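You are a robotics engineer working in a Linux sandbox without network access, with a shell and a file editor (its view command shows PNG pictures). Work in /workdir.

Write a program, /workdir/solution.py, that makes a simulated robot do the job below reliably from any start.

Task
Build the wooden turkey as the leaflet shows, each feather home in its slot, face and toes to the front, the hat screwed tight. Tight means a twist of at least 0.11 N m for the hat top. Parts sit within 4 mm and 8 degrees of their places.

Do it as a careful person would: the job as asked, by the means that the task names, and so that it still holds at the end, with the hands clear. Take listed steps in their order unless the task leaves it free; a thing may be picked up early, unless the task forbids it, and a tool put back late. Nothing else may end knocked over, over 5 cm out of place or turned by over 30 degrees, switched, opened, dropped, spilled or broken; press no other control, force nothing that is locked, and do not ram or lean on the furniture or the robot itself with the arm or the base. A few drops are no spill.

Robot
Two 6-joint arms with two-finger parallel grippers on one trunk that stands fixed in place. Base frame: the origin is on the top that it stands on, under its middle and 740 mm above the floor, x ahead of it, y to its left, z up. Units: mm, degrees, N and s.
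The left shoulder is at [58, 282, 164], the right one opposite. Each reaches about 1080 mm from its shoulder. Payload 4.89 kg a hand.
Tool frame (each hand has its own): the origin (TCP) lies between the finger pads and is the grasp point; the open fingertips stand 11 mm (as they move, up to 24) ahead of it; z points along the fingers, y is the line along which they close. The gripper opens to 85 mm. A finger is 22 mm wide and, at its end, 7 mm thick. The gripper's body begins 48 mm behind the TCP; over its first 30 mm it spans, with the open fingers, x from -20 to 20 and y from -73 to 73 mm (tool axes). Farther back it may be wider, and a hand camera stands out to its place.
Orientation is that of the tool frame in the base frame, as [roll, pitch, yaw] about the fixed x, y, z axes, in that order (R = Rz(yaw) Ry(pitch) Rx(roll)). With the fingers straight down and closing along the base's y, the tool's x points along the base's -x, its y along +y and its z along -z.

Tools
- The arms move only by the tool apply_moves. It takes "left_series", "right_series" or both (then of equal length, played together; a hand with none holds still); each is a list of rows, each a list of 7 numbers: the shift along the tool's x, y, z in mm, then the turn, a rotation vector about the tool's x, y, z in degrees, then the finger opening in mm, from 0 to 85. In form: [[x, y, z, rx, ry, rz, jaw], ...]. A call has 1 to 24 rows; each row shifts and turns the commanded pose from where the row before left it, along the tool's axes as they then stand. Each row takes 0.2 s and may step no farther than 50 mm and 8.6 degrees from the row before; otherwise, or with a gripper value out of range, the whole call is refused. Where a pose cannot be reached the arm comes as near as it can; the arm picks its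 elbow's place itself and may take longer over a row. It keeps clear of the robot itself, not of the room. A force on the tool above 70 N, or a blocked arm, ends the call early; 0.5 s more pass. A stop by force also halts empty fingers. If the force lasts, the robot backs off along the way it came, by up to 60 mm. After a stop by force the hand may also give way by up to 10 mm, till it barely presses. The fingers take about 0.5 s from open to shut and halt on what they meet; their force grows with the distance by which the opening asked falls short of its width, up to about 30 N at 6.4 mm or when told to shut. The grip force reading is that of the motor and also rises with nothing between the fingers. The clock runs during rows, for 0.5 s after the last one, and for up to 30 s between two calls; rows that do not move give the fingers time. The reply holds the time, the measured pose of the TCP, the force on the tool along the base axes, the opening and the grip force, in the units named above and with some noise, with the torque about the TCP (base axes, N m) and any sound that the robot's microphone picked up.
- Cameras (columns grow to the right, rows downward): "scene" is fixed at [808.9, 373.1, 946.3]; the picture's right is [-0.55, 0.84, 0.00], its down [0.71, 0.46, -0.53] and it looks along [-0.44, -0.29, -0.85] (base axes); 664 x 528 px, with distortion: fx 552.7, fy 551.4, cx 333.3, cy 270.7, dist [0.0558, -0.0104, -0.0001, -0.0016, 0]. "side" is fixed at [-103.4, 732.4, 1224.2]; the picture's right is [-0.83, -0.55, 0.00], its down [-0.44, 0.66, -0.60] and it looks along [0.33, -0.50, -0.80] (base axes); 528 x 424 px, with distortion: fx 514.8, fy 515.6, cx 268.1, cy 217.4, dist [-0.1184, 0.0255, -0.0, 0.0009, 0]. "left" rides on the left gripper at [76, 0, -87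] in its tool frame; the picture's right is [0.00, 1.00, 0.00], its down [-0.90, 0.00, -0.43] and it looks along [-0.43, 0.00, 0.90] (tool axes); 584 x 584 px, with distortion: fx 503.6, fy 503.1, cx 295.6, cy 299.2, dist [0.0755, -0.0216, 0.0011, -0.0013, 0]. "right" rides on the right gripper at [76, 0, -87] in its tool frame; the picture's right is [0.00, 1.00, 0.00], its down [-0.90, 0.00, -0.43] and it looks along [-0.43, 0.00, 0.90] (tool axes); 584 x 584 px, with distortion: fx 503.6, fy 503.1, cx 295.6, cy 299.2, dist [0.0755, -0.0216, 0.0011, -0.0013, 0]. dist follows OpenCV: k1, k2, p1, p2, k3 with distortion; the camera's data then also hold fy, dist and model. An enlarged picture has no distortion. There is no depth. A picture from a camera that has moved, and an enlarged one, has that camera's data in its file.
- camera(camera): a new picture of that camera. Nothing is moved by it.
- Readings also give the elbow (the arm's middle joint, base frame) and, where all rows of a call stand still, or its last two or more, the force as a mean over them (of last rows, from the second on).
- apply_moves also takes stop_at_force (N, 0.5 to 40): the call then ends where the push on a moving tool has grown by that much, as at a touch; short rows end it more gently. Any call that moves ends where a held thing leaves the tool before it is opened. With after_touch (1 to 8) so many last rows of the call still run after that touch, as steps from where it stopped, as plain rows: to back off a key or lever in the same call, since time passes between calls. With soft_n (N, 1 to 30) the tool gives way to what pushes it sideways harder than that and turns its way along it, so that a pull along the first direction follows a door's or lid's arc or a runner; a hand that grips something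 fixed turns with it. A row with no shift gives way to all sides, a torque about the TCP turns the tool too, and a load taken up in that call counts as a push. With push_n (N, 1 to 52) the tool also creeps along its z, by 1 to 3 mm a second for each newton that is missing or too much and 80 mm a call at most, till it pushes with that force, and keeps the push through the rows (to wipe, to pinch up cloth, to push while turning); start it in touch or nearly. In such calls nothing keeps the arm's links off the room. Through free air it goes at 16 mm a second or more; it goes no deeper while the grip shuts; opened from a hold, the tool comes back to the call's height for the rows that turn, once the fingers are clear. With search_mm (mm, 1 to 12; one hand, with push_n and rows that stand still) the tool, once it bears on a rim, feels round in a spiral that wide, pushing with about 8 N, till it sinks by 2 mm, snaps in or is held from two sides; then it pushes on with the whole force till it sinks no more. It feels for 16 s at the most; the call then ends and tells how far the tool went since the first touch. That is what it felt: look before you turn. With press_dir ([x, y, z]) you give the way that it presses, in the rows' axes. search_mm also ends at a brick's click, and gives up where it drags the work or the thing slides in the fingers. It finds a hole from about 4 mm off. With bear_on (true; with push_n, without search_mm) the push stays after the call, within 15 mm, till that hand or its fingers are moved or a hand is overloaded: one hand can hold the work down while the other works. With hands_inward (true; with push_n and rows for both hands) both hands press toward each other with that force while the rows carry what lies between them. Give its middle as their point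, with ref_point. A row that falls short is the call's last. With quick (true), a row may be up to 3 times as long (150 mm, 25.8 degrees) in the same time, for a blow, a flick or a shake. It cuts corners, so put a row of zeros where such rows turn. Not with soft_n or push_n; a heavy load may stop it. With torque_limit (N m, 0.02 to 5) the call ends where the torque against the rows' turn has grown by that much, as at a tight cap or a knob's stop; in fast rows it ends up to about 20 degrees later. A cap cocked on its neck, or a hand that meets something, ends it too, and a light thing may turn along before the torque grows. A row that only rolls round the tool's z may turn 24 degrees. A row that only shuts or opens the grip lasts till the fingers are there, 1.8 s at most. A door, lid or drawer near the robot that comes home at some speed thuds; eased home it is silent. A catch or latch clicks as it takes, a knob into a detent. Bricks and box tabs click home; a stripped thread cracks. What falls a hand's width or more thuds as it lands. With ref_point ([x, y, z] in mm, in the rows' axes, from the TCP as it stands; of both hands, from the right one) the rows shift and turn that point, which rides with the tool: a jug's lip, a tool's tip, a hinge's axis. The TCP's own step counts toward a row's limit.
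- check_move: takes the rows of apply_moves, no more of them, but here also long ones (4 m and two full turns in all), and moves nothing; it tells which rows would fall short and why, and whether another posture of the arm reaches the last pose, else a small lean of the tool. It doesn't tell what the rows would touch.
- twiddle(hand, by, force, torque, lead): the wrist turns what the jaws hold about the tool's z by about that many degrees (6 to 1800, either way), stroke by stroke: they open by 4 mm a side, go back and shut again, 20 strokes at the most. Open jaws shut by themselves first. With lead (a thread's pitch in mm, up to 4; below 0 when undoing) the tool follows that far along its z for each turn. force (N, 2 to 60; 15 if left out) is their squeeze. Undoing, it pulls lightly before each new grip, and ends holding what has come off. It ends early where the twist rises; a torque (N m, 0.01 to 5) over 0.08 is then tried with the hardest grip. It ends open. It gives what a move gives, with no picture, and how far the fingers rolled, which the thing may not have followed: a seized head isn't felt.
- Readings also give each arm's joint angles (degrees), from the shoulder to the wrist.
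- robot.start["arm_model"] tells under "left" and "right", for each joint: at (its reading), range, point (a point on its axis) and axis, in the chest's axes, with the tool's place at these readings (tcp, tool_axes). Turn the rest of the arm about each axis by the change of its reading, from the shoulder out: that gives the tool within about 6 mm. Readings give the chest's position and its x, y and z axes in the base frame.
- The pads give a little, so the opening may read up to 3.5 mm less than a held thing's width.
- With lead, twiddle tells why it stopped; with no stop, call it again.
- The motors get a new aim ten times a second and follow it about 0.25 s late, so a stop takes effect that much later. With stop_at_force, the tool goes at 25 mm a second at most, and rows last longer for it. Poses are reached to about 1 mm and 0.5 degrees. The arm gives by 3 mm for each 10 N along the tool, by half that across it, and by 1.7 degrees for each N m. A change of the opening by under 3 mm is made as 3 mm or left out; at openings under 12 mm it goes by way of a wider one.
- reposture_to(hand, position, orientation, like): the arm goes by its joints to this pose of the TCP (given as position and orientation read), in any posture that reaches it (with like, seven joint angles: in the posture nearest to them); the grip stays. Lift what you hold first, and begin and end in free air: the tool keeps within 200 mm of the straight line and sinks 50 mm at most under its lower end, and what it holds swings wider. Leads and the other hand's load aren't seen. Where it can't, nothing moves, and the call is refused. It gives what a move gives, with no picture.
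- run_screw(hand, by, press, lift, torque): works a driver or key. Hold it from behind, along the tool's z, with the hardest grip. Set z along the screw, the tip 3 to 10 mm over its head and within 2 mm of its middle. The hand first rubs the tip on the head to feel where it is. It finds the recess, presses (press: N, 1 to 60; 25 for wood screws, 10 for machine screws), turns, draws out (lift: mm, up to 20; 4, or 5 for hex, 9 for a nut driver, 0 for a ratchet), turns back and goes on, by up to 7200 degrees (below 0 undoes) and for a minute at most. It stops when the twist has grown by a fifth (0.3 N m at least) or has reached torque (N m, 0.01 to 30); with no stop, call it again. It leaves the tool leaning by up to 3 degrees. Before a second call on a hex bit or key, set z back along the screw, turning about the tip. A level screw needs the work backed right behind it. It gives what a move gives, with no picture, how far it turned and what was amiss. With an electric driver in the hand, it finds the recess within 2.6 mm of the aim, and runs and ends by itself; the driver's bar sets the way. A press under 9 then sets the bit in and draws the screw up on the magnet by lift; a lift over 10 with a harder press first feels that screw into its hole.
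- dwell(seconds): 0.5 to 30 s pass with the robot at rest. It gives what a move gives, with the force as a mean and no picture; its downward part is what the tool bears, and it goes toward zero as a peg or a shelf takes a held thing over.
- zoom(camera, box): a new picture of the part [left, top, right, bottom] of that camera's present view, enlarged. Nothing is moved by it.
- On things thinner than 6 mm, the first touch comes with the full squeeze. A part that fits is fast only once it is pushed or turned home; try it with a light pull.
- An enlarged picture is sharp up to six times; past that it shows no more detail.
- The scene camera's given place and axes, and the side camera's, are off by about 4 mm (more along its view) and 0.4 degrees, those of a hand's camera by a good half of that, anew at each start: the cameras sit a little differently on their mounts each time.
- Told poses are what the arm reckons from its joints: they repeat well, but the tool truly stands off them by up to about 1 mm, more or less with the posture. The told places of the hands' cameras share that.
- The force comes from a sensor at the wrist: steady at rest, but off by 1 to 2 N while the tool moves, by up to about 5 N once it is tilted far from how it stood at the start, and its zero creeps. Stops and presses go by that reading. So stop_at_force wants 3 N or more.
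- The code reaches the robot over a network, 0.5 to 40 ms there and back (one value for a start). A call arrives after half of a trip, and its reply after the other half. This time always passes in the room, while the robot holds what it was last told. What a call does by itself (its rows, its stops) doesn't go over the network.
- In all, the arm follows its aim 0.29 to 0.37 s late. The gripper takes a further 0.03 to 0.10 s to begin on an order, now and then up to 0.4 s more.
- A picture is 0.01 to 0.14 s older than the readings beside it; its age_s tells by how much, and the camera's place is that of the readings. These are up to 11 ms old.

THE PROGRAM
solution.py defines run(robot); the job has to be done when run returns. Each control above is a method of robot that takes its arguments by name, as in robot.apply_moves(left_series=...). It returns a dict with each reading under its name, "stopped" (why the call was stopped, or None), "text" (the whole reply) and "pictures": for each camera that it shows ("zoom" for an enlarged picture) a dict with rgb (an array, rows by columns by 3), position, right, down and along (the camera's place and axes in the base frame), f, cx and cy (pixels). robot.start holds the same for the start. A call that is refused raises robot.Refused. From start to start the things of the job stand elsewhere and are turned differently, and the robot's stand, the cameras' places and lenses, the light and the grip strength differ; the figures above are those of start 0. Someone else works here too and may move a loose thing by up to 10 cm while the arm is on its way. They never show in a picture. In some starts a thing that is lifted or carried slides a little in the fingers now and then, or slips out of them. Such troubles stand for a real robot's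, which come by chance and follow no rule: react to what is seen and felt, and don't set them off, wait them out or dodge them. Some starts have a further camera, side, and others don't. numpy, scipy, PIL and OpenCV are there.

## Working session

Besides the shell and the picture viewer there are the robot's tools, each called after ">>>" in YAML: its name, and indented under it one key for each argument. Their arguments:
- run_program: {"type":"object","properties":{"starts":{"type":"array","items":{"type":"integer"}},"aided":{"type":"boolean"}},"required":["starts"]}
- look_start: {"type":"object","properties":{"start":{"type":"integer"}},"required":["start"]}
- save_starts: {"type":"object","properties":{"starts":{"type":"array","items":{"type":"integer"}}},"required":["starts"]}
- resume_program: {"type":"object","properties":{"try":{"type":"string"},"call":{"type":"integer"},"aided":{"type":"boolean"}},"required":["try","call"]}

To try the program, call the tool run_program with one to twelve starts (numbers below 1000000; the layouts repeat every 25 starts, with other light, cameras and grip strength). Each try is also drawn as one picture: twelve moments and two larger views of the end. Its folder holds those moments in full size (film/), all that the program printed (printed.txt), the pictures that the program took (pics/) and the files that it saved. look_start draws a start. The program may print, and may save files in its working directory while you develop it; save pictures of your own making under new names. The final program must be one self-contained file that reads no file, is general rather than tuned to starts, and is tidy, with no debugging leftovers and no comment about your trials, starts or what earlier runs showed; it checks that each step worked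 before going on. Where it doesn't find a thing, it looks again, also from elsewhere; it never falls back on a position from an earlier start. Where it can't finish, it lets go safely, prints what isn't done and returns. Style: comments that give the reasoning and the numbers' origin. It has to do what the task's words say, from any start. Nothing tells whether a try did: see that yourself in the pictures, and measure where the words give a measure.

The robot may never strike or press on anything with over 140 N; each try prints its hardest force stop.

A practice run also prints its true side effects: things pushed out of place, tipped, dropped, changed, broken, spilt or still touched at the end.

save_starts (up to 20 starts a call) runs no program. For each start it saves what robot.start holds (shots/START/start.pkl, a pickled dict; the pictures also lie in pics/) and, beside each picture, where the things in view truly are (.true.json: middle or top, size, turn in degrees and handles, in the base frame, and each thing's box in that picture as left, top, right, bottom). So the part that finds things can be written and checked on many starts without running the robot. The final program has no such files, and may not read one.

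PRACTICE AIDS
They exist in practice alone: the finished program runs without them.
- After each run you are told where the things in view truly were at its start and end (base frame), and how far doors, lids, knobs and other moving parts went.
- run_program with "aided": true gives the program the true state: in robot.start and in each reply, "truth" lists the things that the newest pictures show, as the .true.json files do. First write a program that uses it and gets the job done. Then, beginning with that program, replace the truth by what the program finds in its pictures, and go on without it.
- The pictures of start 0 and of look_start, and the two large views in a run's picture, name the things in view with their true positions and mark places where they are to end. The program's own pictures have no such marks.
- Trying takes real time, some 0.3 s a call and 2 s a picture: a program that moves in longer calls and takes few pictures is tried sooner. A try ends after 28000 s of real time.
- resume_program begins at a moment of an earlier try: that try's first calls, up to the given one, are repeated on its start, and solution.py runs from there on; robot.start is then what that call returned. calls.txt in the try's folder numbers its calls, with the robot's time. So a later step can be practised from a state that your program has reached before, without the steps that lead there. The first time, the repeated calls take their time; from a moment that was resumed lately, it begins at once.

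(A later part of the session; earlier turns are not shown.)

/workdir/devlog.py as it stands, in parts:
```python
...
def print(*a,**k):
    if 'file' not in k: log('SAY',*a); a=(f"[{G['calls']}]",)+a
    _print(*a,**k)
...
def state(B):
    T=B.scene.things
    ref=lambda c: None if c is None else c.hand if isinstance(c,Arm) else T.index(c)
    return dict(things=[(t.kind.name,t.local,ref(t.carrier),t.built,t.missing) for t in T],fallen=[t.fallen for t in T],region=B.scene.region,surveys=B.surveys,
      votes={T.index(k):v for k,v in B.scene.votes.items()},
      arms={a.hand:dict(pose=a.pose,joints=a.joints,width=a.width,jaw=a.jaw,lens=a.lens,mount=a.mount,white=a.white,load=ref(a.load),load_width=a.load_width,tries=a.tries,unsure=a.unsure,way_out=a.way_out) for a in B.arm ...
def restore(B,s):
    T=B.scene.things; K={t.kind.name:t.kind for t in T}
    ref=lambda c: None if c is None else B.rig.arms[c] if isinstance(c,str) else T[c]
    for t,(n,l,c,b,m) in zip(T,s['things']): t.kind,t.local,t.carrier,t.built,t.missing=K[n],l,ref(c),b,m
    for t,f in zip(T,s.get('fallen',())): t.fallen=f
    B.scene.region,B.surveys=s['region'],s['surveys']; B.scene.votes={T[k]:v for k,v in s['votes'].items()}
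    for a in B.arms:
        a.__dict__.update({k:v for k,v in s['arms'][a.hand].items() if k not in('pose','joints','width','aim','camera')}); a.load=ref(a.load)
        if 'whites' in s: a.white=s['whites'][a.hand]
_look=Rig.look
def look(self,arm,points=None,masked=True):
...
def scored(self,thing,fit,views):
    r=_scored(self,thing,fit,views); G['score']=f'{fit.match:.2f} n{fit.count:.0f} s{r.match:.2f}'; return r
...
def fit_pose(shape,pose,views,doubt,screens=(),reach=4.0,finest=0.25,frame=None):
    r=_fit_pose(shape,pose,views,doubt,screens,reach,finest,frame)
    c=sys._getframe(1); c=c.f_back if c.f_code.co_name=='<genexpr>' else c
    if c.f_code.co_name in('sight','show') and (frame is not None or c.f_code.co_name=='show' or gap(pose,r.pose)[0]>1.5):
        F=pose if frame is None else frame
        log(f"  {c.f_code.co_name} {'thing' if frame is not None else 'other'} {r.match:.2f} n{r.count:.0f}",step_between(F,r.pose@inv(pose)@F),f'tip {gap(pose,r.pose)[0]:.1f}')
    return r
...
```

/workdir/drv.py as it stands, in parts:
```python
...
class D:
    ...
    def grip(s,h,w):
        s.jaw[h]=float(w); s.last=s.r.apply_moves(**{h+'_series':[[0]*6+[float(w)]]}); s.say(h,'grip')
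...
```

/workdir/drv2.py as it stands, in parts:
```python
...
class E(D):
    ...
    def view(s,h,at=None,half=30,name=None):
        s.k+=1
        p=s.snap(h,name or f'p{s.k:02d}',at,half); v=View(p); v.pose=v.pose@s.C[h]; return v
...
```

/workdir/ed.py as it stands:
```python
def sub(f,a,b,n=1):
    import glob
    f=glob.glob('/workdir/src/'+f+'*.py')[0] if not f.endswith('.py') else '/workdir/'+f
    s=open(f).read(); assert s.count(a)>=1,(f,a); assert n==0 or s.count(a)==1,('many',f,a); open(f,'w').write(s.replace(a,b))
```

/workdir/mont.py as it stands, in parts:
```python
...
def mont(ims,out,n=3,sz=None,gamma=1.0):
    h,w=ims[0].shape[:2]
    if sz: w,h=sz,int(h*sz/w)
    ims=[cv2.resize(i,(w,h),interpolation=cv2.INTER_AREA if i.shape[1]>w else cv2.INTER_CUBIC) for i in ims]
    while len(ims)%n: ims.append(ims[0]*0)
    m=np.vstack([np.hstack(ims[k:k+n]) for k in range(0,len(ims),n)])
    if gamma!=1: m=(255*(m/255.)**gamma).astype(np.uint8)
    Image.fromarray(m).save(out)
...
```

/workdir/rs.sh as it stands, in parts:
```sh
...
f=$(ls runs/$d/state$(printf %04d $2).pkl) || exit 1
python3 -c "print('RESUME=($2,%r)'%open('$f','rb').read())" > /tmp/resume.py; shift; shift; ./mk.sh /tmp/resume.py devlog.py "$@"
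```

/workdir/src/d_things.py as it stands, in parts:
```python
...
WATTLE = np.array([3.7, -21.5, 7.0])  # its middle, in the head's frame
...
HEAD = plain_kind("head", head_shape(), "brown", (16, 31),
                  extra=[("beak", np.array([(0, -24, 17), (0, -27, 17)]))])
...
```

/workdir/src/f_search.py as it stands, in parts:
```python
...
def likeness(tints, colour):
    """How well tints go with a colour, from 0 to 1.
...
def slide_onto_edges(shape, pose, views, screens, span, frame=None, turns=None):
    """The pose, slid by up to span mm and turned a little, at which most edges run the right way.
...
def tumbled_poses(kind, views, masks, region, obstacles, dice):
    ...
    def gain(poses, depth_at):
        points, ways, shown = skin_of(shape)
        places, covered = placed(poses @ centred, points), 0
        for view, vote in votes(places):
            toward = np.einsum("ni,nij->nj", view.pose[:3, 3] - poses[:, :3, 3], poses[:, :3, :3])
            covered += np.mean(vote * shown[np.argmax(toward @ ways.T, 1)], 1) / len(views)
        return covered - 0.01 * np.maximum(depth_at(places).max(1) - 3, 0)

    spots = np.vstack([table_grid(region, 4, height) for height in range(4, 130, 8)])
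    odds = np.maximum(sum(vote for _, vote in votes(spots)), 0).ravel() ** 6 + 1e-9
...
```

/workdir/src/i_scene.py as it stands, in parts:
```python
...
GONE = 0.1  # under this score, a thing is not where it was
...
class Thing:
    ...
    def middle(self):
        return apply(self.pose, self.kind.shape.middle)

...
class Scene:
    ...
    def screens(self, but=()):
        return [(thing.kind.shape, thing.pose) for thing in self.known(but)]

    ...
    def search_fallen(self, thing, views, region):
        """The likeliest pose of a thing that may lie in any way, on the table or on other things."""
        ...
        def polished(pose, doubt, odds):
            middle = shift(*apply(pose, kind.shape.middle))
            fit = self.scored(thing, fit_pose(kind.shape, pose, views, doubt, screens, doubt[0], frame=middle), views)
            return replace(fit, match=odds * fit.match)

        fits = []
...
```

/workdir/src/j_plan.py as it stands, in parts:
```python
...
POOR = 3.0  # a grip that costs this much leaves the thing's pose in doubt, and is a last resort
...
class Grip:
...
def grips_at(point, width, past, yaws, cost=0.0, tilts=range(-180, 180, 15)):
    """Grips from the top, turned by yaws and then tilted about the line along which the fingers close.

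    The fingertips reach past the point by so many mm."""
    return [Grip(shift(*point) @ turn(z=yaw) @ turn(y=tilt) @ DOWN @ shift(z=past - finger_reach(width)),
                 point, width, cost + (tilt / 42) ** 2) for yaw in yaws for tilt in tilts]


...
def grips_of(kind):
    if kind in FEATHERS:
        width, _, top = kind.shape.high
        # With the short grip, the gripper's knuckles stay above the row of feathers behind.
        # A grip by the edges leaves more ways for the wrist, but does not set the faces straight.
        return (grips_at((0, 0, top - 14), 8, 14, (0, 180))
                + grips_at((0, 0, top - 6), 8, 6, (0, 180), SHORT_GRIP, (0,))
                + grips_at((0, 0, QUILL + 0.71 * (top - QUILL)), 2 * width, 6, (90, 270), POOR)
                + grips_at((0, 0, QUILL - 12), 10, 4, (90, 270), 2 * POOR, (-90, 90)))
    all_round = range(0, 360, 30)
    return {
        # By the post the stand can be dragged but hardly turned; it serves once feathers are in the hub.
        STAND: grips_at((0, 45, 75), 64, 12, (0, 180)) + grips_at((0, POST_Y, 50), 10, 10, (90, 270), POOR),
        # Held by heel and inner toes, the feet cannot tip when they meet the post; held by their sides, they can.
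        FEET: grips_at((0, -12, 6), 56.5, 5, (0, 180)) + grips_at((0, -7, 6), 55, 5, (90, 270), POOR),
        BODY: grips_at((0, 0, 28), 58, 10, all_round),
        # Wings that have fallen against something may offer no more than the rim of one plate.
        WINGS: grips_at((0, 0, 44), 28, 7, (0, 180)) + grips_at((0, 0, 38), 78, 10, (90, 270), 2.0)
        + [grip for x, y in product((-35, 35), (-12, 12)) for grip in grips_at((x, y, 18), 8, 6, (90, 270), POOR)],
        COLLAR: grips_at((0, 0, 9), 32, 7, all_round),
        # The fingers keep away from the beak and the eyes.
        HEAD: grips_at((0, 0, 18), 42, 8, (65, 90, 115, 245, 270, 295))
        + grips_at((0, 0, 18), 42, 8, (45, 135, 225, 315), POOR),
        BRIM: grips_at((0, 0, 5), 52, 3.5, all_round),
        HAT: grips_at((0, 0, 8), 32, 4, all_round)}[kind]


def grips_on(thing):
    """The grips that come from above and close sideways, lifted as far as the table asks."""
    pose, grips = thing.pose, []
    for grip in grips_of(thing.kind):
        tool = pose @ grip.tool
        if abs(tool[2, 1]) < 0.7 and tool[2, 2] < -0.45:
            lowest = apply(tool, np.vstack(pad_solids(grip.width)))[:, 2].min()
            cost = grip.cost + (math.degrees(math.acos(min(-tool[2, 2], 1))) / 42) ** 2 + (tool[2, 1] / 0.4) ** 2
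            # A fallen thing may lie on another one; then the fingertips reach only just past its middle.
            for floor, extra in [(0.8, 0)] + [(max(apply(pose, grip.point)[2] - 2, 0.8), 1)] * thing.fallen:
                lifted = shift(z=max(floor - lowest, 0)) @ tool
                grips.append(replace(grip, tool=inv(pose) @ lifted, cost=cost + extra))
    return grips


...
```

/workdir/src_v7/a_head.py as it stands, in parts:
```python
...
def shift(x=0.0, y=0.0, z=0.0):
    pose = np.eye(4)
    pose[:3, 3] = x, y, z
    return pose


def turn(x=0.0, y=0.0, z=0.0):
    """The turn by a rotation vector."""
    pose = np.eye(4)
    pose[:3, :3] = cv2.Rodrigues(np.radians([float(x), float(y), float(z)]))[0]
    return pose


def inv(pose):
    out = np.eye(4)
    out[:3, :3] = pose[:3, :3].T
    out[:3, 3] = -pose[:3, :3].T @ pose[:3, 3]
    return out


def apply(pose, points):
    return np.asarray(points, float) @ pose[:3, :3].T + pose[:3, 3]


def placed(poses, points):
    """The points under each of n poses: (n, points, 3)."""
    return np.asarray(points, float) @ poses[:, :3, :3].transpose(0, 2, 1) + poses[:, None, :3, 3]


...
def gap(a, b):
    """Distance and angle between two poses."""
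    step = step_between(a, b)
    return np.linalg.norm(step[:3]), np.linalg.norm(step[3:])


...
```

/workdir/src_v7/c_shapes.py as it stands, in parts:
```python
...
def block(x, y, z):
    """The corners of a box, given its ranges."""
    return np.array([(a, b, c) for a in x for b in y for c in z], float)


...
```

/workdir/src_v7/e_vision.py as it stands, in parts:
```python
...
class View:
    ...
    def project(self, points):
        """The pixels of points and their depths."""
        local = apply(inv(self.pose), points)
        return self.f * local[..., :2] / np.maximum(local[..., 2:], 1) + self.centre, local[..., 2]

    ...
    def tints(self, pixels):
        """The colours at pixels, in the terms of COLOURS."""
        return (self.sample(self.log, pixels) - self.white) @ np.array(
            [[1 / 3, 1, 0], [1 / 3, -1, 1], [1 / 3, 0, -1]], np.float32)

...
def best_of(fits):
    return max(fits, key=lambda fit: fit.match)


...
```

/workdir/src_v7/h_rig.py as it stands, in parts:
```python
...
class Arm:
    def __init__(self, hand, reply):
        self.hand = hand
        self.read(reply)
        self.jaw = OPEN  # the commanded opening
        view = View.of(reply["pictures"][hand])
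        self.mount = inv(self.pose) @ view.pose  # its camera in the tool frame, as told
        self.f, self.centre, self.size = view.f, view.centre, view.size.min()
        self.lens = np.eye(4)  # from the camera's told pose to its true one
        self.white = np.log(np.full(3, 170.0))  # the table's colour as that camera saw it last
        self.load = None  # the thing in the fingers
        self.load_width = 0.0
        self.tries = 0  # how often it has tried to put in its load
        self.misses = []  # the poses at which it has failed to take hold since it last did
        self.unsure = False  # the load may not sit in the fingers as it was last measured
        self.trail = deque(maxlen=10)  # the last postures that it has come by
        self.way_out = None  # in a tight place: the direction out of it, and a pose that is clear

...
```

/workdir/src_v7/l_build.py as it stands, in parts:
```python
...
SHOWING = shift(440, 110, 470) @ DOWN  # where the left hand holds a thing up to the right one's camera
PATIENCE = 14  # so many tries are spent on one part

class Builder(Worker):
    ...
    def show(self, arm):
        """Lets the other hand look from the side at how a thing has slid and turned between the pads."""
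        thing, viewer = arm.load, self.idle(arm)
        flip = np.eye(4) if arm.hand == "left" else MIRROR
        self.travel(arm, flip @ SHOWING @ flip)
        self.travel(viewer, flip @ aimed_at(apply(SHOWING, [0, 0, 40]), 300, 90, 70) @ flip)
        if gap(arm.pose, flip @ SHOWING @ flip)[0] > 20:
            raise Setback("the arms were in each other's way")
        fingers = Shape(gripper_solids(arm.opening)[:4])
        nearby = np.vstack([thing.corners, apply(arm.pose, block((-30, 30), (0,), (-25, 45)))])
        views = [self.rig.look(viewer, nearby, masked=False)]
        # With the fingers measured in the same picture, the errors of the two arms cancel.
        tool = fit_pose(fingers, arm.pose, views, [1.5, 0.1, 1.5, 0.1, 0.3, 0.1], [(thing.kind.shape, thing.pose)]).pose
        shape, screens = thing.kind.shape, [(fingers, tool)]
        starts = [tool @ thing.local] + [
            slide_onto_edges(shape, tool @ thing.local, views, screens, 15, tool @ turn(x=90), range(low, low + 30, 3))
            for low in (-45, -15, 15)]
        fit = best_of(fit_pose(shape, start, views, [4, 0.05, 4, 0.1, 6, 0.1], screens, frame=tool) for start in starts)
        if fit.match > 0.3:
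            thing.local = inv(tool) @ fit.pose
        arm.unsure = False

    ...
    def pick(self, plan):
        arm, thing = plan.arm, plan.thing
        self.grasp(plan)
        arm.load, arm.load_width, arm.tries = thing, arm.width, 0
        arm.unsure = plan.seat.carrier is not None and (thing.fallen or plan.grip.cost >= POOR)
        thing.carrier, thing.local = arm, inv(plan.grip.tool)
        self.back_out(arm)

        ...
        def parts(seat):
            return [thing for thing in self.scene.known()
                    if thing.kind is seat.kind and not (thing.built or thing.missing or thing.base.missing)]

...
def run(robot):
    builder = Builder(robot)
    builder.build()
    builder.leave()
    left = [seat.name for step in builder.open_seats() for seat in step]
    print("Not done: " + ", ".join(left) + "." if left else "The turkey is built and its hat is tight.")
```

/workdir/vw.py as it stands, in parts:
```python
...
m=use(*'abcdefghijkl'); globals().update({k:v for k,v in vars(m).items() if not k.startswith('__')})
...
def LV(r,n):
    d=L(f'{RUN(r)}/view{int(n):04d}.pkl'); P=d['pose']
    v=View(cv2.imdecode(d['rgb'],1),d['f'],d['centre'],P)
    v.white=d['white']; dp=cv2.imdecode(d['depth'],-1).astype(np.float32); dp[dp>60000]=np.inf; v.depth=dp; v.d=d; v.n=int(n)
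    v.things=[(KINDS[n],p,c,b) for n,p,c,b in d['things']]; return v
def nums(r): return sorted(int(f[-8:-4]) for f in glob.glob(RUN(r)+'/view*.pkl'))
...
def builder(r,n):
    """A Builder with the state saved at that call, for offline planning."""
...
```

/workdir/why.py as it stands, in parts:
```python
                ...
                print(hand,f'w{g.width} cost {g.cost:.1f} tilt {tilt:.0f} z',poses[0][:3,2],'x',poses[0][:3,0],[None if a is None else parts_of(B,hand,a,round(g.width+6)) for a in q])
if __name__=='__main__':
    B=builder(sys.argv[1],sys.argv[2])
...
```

View /workdir/v/a.png

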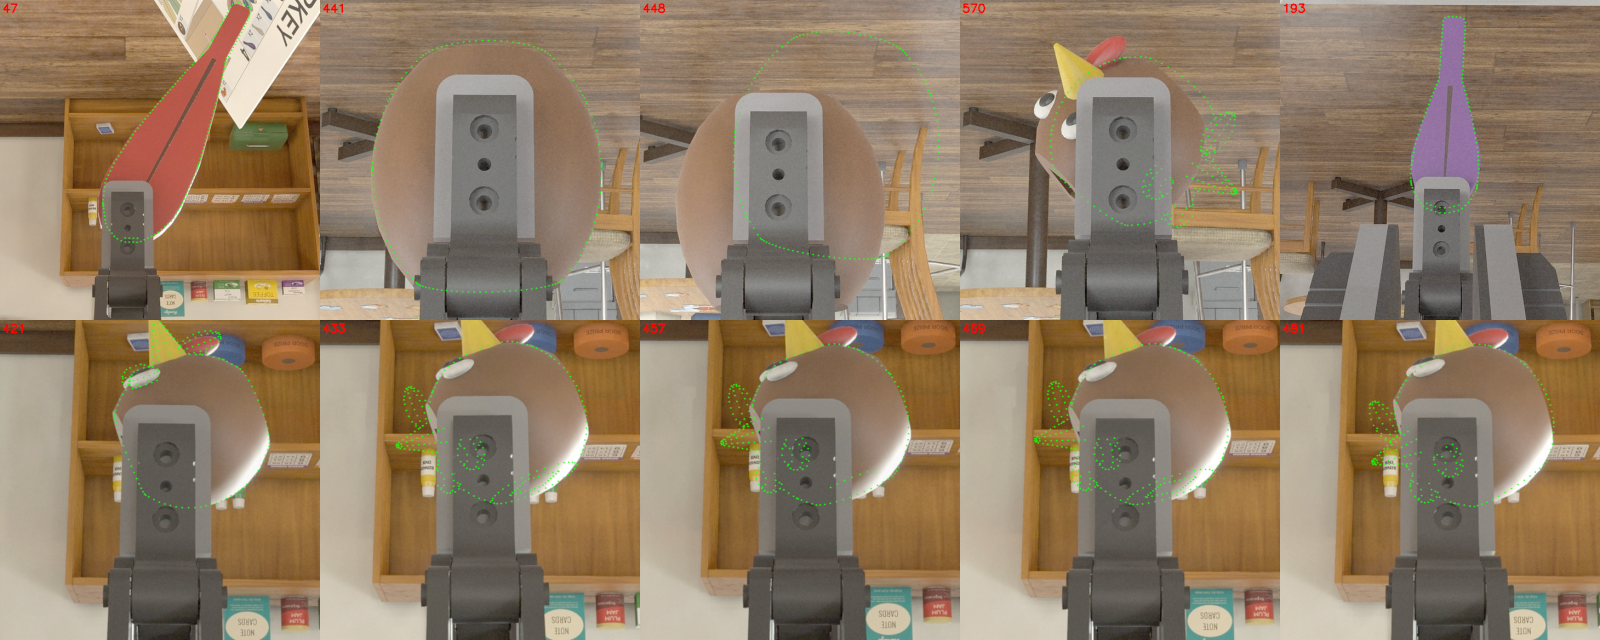

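```bash
cd /workdir && python3 - <<'EOF'
from ed import sub
sub('l_','block((-30, 30), (0,), (-25, 45))','block((-38, 38), (0,), (-25, 55))')
sub('l_','''        starts = [tool @ thing.local] + [
            slide_onto_edges(shape, tool @ thing.local, views, screens, 15, tool @ turn(x=90), range(low, low + 30, 3))
            for low in (-45, -15, 15)]
        fit = best_of(fit_pose(shape, start, views, [4, 0.05, 4, 0.1, 6, 0.1], screens, frame=tool) for start in starts)
        if fit.match > 0.3:
''','''
        def weighed(start):
            fit = fit_pose(shape, start, views, [4, 0.05, 4, 0.1, 6, 0.1], screens, frame=tool)
            # A round outline fits nearly anywhere in a cluttered room; a slip of 25 mm or 120 degrees halves the odds.
            slip = np.divide(gap(tool, fit.pose @ arm.grip.tool), (25, 120))
            return replace(fit, match=self.scene.scored(thing, fit, views).match / (1 + slip @ slip))

        turned = (tool @ turn(y=angle) @ inv(arm.grip.tool) for angle in range(-90, 91, 9))
        starts = [slide_onto_edges(shape, pose, views, screens, 15, tool @ turn(x=90), (-3, 0, 3)) for pose in turned]
        fit = best_of(map(weighed, [tool @ thing.local, *starts]))
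        if fit.match > GONE:
''')
sub('l_','arm.load, arm.load_width, arm.tries = thing, arm.width, 0','arm.load, arm.grip, arm.load_width, arm.tries = thing, plan.grip, arm.width, 0')
sub('h_','''        self.load_width = 0.0
''','''        self.grip = None  # how it was taken
        self.load_width = 0.0
''')
sub('l_','PATIENCE = 14','PATIENCE = 20')
sub('j_','''    pose, grips = thing.pose, []
''','''    pose, grips = thing.pose, []
    flat = np.min(thing.kind.shape.high - thing.kind.shape.low) <= 10
''')
sub('j_','''            # A fallen thing may lie on another one; then the fingertips reach only just past its middle.
            for floor, extra in [(0.8, 0)] + [(max(apply(pose, grip.point)[2] - 2, 0.8), 1)] * thing.fallen:
''','''            # A flat thing may have fallen on another one; then the fingertips reach only just past its middle.
            for floor, extra in [(0.8, 0)] + [(max(apply(pose, grip.point)[2] - 2, 0.8), 1)] * bool(flat and thing.fallen):
''')
sub('devlog.py','load_width=a.load_width,','load_width=a.load_width,griptool=a.grip and a.grip.tool,')
sub('devlog.py',"a.load=ref(a.load)\n","a.load=ref(a.load)\n        if getattr(a,'griptool',None) is not None: a.grip=Grip(a.griptool,None,0,0)\n")
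EOF
cat > th.py <<'EOF'
from why import *
import time
def one(c):
    r,ns=c; views=[LV(r,n) for n in ns]; B=builder(r,views[-1].d['state']); sc=B.scene; H=sc.parts[HEAD]; shape=HEAD.shape; H.fallen=True; screens=sc.screens([H])
    f=sc.search_fallen(H,views,H.middle[:2]+[[-260],[260]])
    c=shift(0,0,18); out=[]
    for pose in (f.pose,f.pose@c@turn(y=180)@inv(c)):
        g=fit_pose(shape,pose,views,[3,3,3,5,5,5],screens,3,frame=pose@c); res=[sc.scored(H,g,views).match]
        for tells in (HEAD.tells[:1],HEAD.tells[:1]+(('white',np.array([(s*7.7+dx,-19.8,26+dz) for s in(-1,1) for dx,dz in((0,3.6),(3.6,0),(-3.6,0),(0,-3.6))])),)):
            keep=HEAD.tells; HEAD.tells=tells
            e=[sc.scored(H,fit_pose(shape,g.pose,[v],[.5,.5,.5,.01,.01,.01],screens,2.5),[v]) for v in views]; res.append(np.average([x.match for x in e],weights=[x.count+1e-6 for x in e])); HEAD.tells=keep
        out.append((g.pose,res))
    return r,ns,out
if __name__=='__main__':
    cs=[]
    for r,end,k in [('54_17',450,6),('54_17',453,8),('54_17',472,8),('54_17',517,6),('40_57',639,6),('40_57',606,6),('36_50',525,6),('54_14',411,6),('54_14',505,8),('54_14',522,6)]:
        cs.append((r,[n for n in nums(r) if n<=end][-k:]))
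    from multiprocessing import Pool
    with Pool(2) as p: res=p.map(one,cs)
    ims=[]
    for r,ns,out in res:
        print(r,ns[-1],[np.array(o[1]) for o in out],out[0][0][:3,2])
        for n in ns[-3::2]:
            v=LV(r,n); pose=out[0][0]; p,d=v.project(apply(pose,[0,0,18])); h=int(40*v.f/d); im=cv2.getRectSubPix(v.rgb,(2*h,2*h),tuple(map(float,p))); im=cv2.resize(im,(300,300),interpolation=cv2.INTER_CUBIC)
            for pt,col in ((WATTLE,(255,0,0)),((0,-27,17),(255,255,0)),((7.7,-20,26),(0,255,255)),((-7.7,-20,26),(0,255,255))):
                q=(v.project(apply(pose,np.array(pt,float)))[0]-p)*150/h+150; cv2.circle(im,tuple(int(x) for x in q),5,col,1)
            cv2.putText(im,f'{r}:{n}',(4,22),0,0.6,(255,0,0),2); ims.append(im)
    mont(ims,'v/a.png',6,260,0.8)
EOF
export OMP_NUM_THREADS=1 OPENBLAS_NUM_THREADS=1; python3 th.py
```

```text
54_17 450 [array([0.24, 0.22, 0.19]), array([0.27, 0.25, 0.22])] [-0.64 -0.76  0.13]
54_17 453 [array([0.24, 0.24, 0.2 ]), array([0.23, 0.24, 0.22])] [-0.79 -0.62 -0.04]
54_17 472 [array([0.24, 0.23, 0.21]), array([0.21, 0.21, 0.19])] [0.76 0.63 0.15]
54_17 517 [array([0.38, 0.45, 0.42]), array([0.31, 0.38, 0.34])] [-0.01  1.   -0.06]
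40_57 639 [array([0.36, 0.43, 0.41]), array([0.3 , 0.36, 0.32])] [ 0.7  -0.71  0.1 ]
40_57 606 [array([0.45, 0.51, 0.48]), array([0.35, 0.4 , 0.39])] [ 0.01  0.   -1.  ]
36_50 525 [array([0.3 , 0.39, 0.39]), array([0.29, 0.33, 0.31])] [-0.01  0.02  1.  ]
54_14 411 [array([0.34, 0.35, 0.34]), array([0.34, 0.33, 0.29])] [-0.   -0.02  1.  ]
54_14 505 [array([0.3 , 0.4 , 0.37]), array([0.25, 0.34, 0.3 ])] [ 0.98 -0.18 -0.03]
54_14 522 [array([0.32, 0.38, 0.36]), array([0.29, 0.35, 0.31])] [ 0.96 -0.26  0.02]
```

View /workdir/v/a.png

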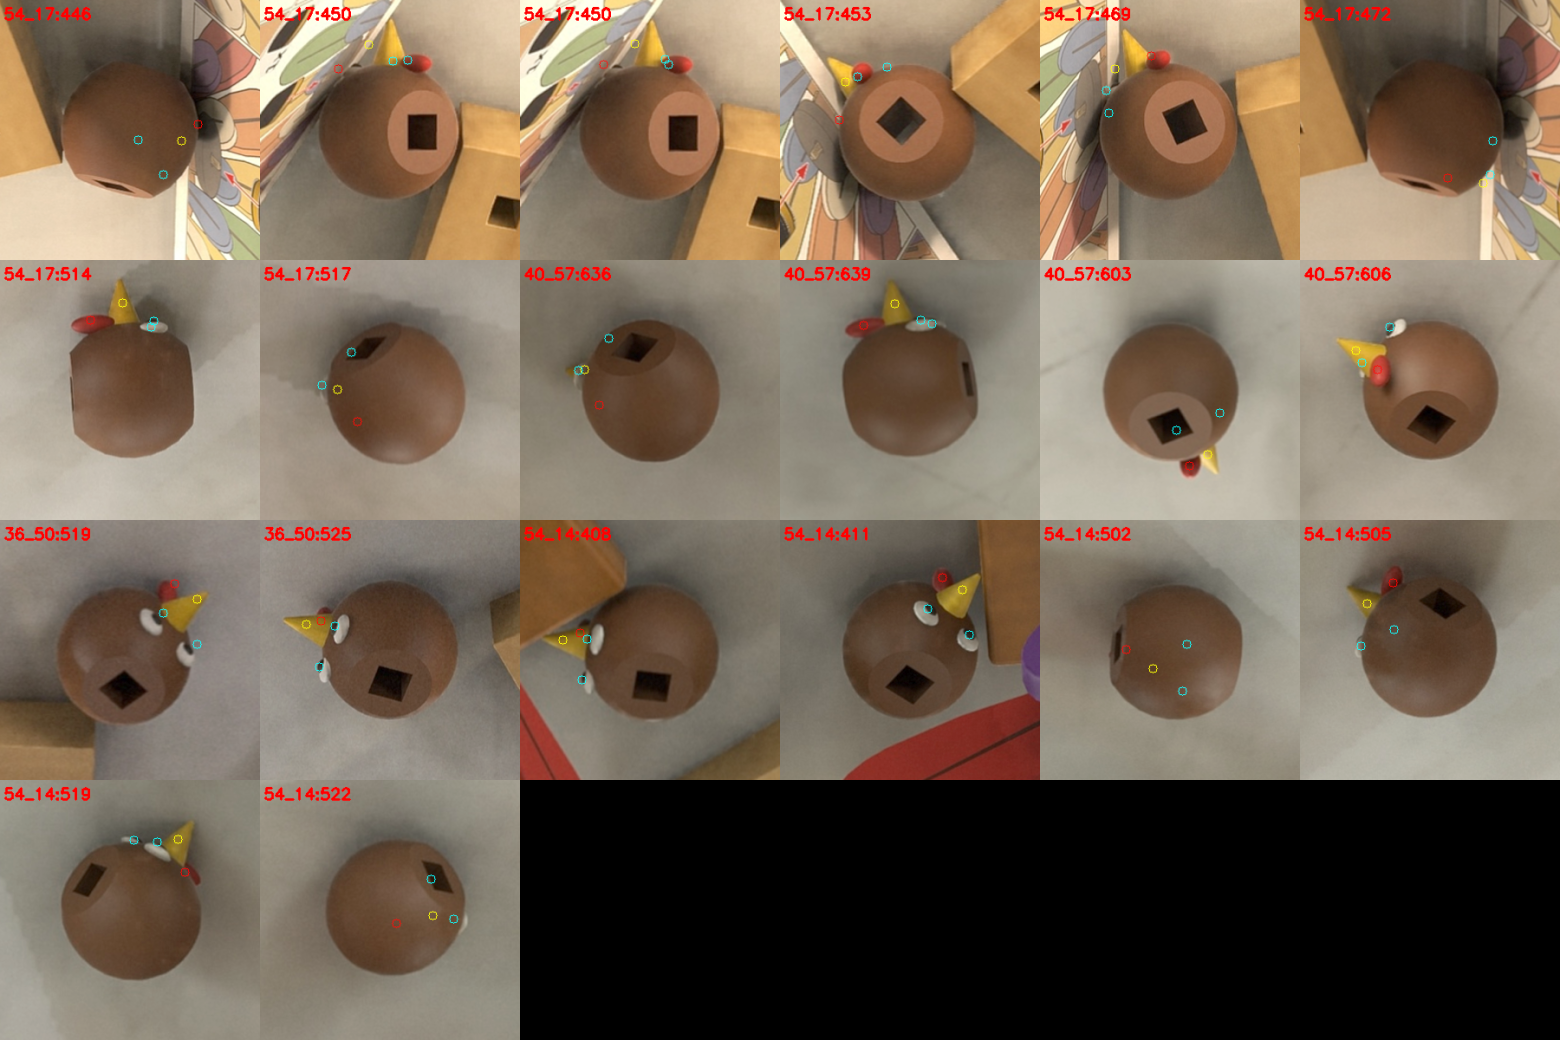

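```bash
cd /workdir && python3 - <<'EOF'
from ed import sub
sub('f_','''            covered += np.mean(vote * shown[np.argmax(toward @ ways.T, 1)], 1) / len(views)
        return covered - 0.01''','''            covered += np.mean(vote * shown[np.argmax(toward @ ways.T, 1)], 1)
            for tint, patch in (*kind.patches[1:], *kind.tells):
                covered += 0.1 * likeness(view.tints(view.project(placed(poses @ centred, patch))[0]), tint).mean(1)
        return covered / len(views) - 0.01''')
sub('i_','''            fit = self.scored(thing, fit_pose(kind.shape, pose, views, doubt, screens, doubt[0], frame=middle), views)
            return replace(fit, match=odds * fit.match)
''','''            fit = fit_pose(kind.shape, pose, views, doubt, screens, doubt[0], frame=middle)
            # The views disagree by a mm or two, so each is scored with a little shift of its own.
            each = [self.scored(thing, fit_pose(kind.shape, fit.pose, [view], [0.5] * 3 + [0.01] * 3, screens, 2.5),
                                [view]) for view in views]
            return replace(fit, match=odds * sum(own.match * own.count for own in each) / (fit.count + 1))
''')
sub('j_','''        # The fingers keep away from the beak and the eyes.
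        HEAD: grips_at((0, 0, 18), 42, 8, (65, 90, 115, 245, 270, 295))
        + grips_at((0, 0, 18), 42, 8, (45, 135, 225, 315), POOR),
''','''        # The fingers keep away from the beak and the eyes as far as they can.
        HEAD: grips_at((0, 0, 18), 42, 8, (65, 90, 115, 245, 270, 295))
        + grips_at((0, 0, 18), 42, 8, (45, 135, 225, 315), POOR) + grips_at((0, -6, 17), 54, 8, (0, 180), 2 * POOR),
''')
EOF
export OMP_NUM_THREADS=1 OPENBLAS_NUM_THREADS=1; sed -i 's/    c=shift(0,0,18); out=\[\]/    print(r,ns[-1],round(f.match,2),round(f.count)); c=shift(0,0,18); out=[]/' th.py; time python3 th.py
```

```text
54_17 472 0.24 1261
54_17 517 0.41 808
36_50 525 0.4 839
54_14 411 0.36 984
54_17 450 0.22 573
54_17 453 0.24 902
40_57 639 0.41 817
40_57 606 0.51 953
54_14 505 0.39 1140
54_14 522 0.37 822
54_17 450 [array([0.24, 0.22, 0.19]), array([0.27, 0.25, 0.22])] [-0.64 -0.76  0.13]
54_17 453 [array([0.24, 0.24, 0.2 ]), array([0.23, 0.24, 0.22])] [-0.79 -0.62 -0.04]
54_17 472 [array([0.24, 0.23, 0.21]), array([0.21, 0.21, 0.19])] [0.76 0.63 0.15]
54_17 517 [array([0.38, 0.45, 0.42]), array([0.31, 0.38, 0.34])] [-0.01  1.   -0.06]
40_57 639 [array([0.36, 0.43, 0.41]), array([0.3 , 0.36, 0.32])] [ 0.7  -0.71  0.1 ]
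40_57 606 [array([0.45, 0.51, 0.48]), array([0.35, 0.4 , 0.39])] [ 0.01  0.   -1.  ]
36_50 525 [array([0.3 , 0.39, 0.39]), array([0.29, 0.33, 0.31])] [-0.01  0.02  1.  ]
54_14 411 [array([0.34, 0.35, 0.34]), array([0.34, 0.33, 0.29])] [-0.   -0.02  1.  ]
54_14 505 [array([0.3 , 0.4 , 0.37]), array([0.25, 0.34, 0.3 ])] [ 0.98 -0.18 -0.03]
54_14 522 [array([0.32, 0.38, 0.36]), array([0.29, 0.35, 0.31])] [ 0.96 -0.26  0.02]
real	7m23.607s
user	12m43.532s
sys	0m2.777s
```

View /workdir/v/a.png

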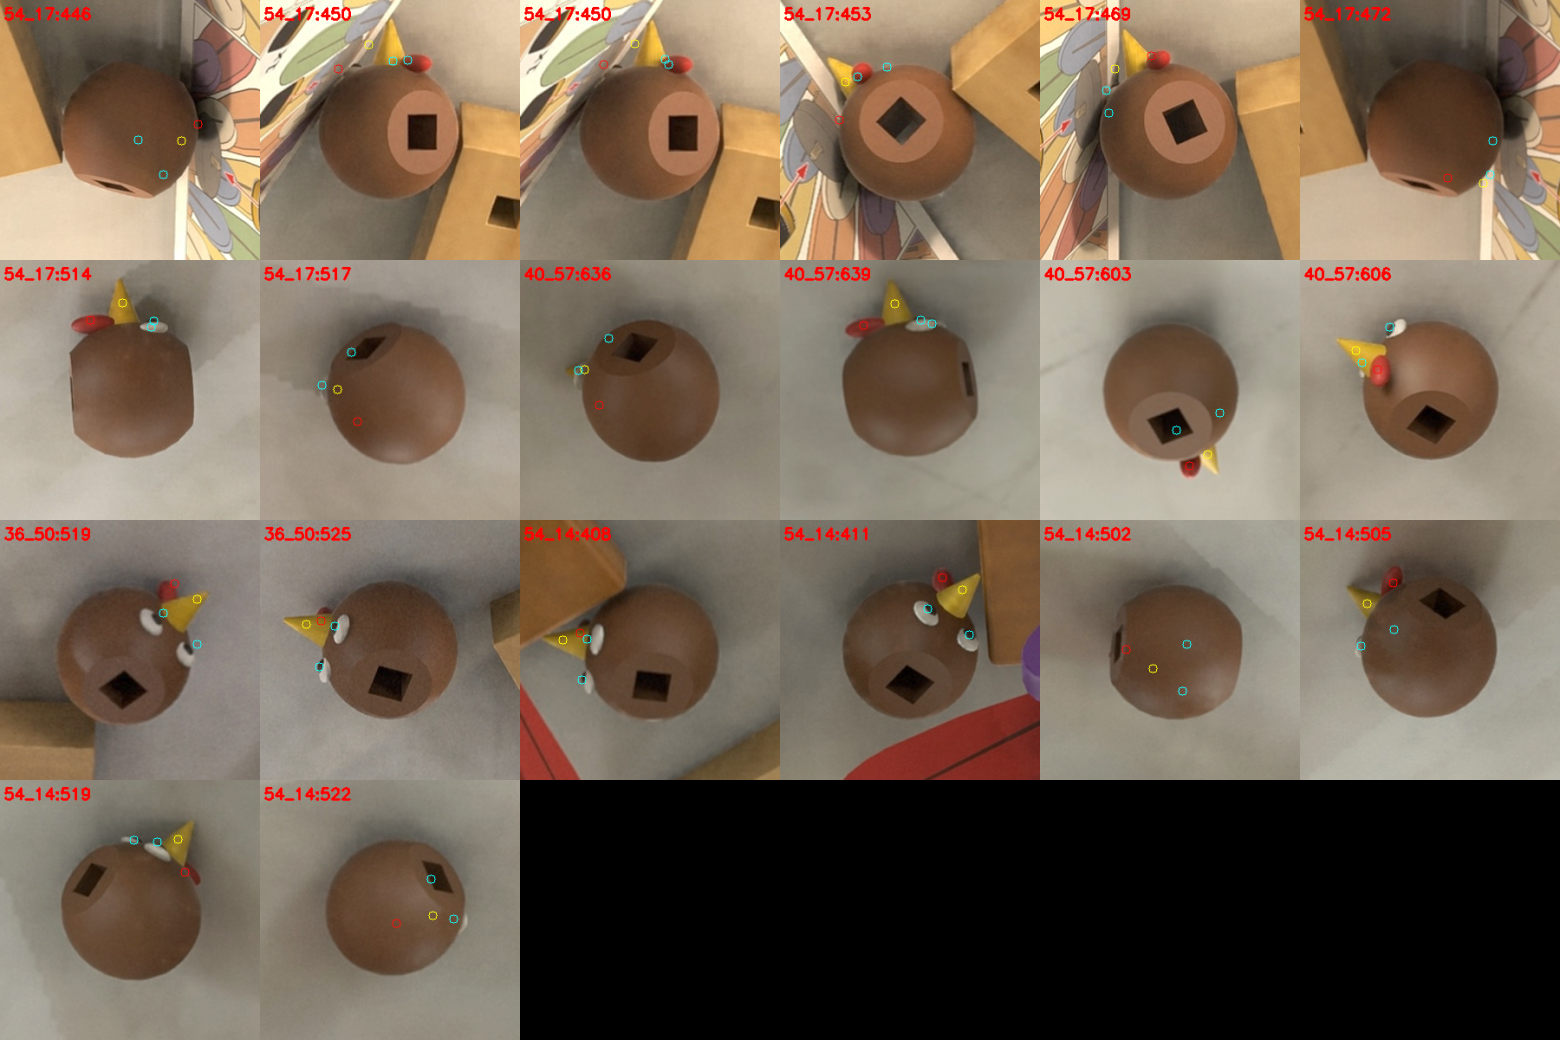

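```bash
cd /workdir && cat > th2.py <<'EOF'
from why import *
import cProfile,pstats
r='54_17'; ns=[n for n in nums(r) if n<=453][-8:]
views=[LV(r,n) for n in ns]; B=builder(r,views[-1].d['state']); sc=B.scene; H=sc.parts[HEAD]; shape=HEAD.shape; H.fallen=True; screens=sc.screens([H])
_b=m.best_of
def spy(fits):
    fits=list(fits)
    if len(fits)>25 and sys._getframe(1).f_code.co_name=='search_fallen':
        for f in fits[-24:-8]+sorted(fits[1:-24],key=lambda f:-f.match)[:4]: print(f'{f.match:.2f} {f.count:.0f}',apply(f.pose,[0,0,18]),f.pose[:3,2],-f.pose[:3,1])
    return _b(fits)
m.best_of=spy
cProfile.run('f=sc.search_fallen(H,views,H.middle[:2]+[[-260],[260]])','/tmp/prof')
pstats.Stats('/tmp/prof').sort_stats('cumtime').print_stats(16)
EOF
export OMP_NUM_THREADS=1 OPENBLAS_NUM_THREADS=1; python3 th2.py | cut -c1-150 | grep -v '^$'
```

```text
0.17 1186 [ 504.17 -326.93   20.89] [-0.15  0.29  0.95] [-0.94 -0.35 -0.04]
0.16 1089 [ 503.49 -326.41   20.42] [-0.54  0.82  0.17] [-0.83 -0.48 -0.28]
0.21 1022 [ 503.62 -327.14   21.42] [0.24 0.92 0.32] [-0.97  0.24  0.05]
0.16 1066 [ 503.57 -326.55   20.81] [-0.53  0.81  0.26] [-0.83 -0.42 -0.37]
0.17 1023 [ 504.02 -326.56   21.57] [-0.19  0.71  0.68] [-0.94 -0.32  0.08]
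0.16 1104 [ 503.62 -326.33   20.63] [-0.56  0.81  0.17] [-0.82 -0.51 -0.27]
0.20 988 [ 503.72 -327.11   21.31] [0.1  0.9  0.43] [-0.99  0.09  0.06]
0.19 946 [ 503.7  -326.92   21.64] [0.07 0.81 0.58] [-1.    0.05  0.05]
0.05 424 [ 336.66 -122.05   63.04] [ 0.91 -0.06 -0.41] [ 0.16 -0.86  0.49]
0.06 421 [ 347.84 -117.86   72.09] [ 0.87 -0.27 -0.41] [-0.31 -0.95 -0.05]
0.06 275 [ 309.86 -130.11   59.52] [-0.4   0.9   0.15] [0.62 0.14 0.77]
0.05 424 [ 349.59 -122.61   75.8 ] [ 0.89 -0.35 -0.28] [-0.4  -0.9  -0.15]
0.05 376 [ 349.68 -129.02   83.34] [ 0.89 -0.15 -0.42] [-0.41 -0.65 -0.63]
0.05 420 [ 348.45 -124.21   79.64] [ 0.91 -0.27 -0.33] [-0.35 -0.91 -0.23]
0.06 440 [ 333.87 -118.62   54.44] [ 0.94  0.33 -0.02] [ 0.19 -0.5   0.85]
0.07 421 [ 346.98 -125.23   69.34] [ 0.84 -0.35 -0.42] [-0.29 -0.94  0.2 ]
0.24 902 [ 503.7  -327.18   21.38] [-0.78 -0.63 -0.  ] [ 0.48 -0.6  -0.64]
0.22 902 [ 503.55 -326.35   21.04] [-0.81  0.58 -0.  ] [ 0.45  0.63 -0.63]
0.21 954 [ 504.18 -326.79   20.85] [-0.74 -0.65  0.13] [ 0.51 -0.68 -0.52]
0.20 1312 [ 503.66 -327.1    21.74] [-0. -0. -1.] [ 0.57 -0.82 -0.  ]
Sun Jan  3 09:50:58 2027    /tmp/prof
         17707749 function calls (17692463 primitive calls) in 85.689 seconds
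   Ordered by: cumulative time
   List reduced from 341 to 16 due to restriction <16>
   ncalls  tottime  percall  cumtime  percall filename:lineno(function)
        1    0.000    0.000   85.722   85.722 {built-in method builtins.exec}
        1    0.000    0.000   85.721   85.721 <string>:1(<module>)
        1    0.003    0.003   85.721   85.721 /workdir/src/i_scene.py:100(search_fallen)
       20    0.016    0.001   61.075    3.054 /workdir/src/f_search.py:124(search)
      248    0.009    0.000   54.554    0.220 /workdir/src/f_search.py:128(tried)
      734    0.982    0.001   42.482    0.058 /workdir/src/e_vision.py:186(fit_pose)
     9858    2.171    0.000   32.231    0.003 /workdir/src/e_vision.py:118(visible_edges)
      248    0.011    0.000   28.333    0.114 /workdir/src/f_search.py:81(fit_on_table)
    11154    2.292    0.000   27.787    0.002 /workdir/src/e_vision.py:77(sees)
      248    1.620    0.007   25.563    0.103 /workdir/src/f_search.py:88(slide_onto_edges)
   213218   11.775    0.000   18.993    0.000 /workdir/src/c_shapes.py:61(hides)
       54    0.011    0.000   15.872    0.294 /workdir/src/i_scene.py:108(polished)
    18011    6.030    0.000   13.666    0.001 /workdir/src/e_vision.py:71(shows)
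    46862    6.437    0.000   11.456    0.000 /workdir/src/e_vision.py:35(project)
   959463   11.022    0.000   11.022    0.000 {method 'reduce' of 'numpy.ufunc' objects}
       40    0.000    0.000   10.844    0.271 /workdir/src/i_scene.py:126(<genexpr>)
```

```bash
cd /workdir && ls && wc -l src/*.py && awk 'length>120 {print FILENAME": "FNR}' src/*.py; cat mk.sh; cat rs.sh
```

```text
chk.py
devlog.py
dims.py
dr.py
drop.py
drop2.py
drv.py
drv2.py
dv.py
e1.py
ed.py
ends.py
final_v6.py
final_v7.py
fm.py
fm2.py
kin.py
l16.py
lg.sh
lib0.py
mk.sh
mont.py
ov.py
p1.py
pa.py
pb.py
pc.py
pd.py
pe.py
pf.py
pg.py
pics
pr.sh
probe.py
quit3.py
rect.py
resume22.py
rs.sh
runs
shots
shows.py
shows2.py
sim.py
sim2.py
solution.py
src
src_v1
src_v2
src_v3
src_v4
src_v5
src_v6
src_v7
st22.py
start0
stop1.py
t1.py
t10.py
t11.py
t12.py
t13.py
t14.py
t15.py
t16.py
t2.py
t20.py
t21.py
t22.py
t22b.py
t22c.py
t22d.py
t23.py
t24.py
t25.py
t26.py
t27.py
t28.py
t3.py
t30.py
t31.py
t32.py
t33.py
t34.py
t35.py
t36.py
t37.py
t38.py
t39.py
t4.py
t40.py
t41.py
t42.py
t43.py
t44.py
t45.py
t46.py
t47.py
t48.py
t5.py
t6.py
t7.py
t8.py
t9.py
th.py
th2.py
v
vw.py
why.py
x1.py
x2.py
x3.py
x4.py
x5.py
x6.py
y1.py
y2.py
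y3.py
y4.py
y5.py
y6.py
y7.py
z1.py
z2.py
z3.py
z4.py
z5.py
z6.py
    88 src/a_head.py
    98 src/b_kin.py
   111 src/c_shapes.py
   179 src/d_things.py
   134 src/d_z_robot.py
   213 src/e_vision.py
   243 src/f_search.py
   140 src/g_clear.py
   175 src/h_rig.py
   217 src/i_scene.py
   394 src/j_plan.py
   157 src/k_job.py
   412 src/l_build.py
  2561 total
src/j_plan.py: 68
#!/bin/bash
cd /workdir; cat src/*.py "$@" > solution.py; python3 -m pyflakes solution.py 2>/dev/null | head; python3 -c "import ast;ast.parse(open('solution.py').read())"
#!/bin/bash
# rs.sh RUN[_S] CALL [extras]: solution that resumes from the state saved at that call
cd /workdir; r=$1; case $r in *_*) d=$(printf %03d ${r%_*})_start${r#*_};; *) d=$(printf %03d $r)_*;; esac
f=$(ls runs/$d/state$(printf %04d $2).pkl) || exit 1
python3 -c "print('RESUME=($2,%r)'%open('$f','rb').read())" > /tmp/resume.py; shift; shift; ./mk.sh /tmp/resume.py devlog.py "$@"
```

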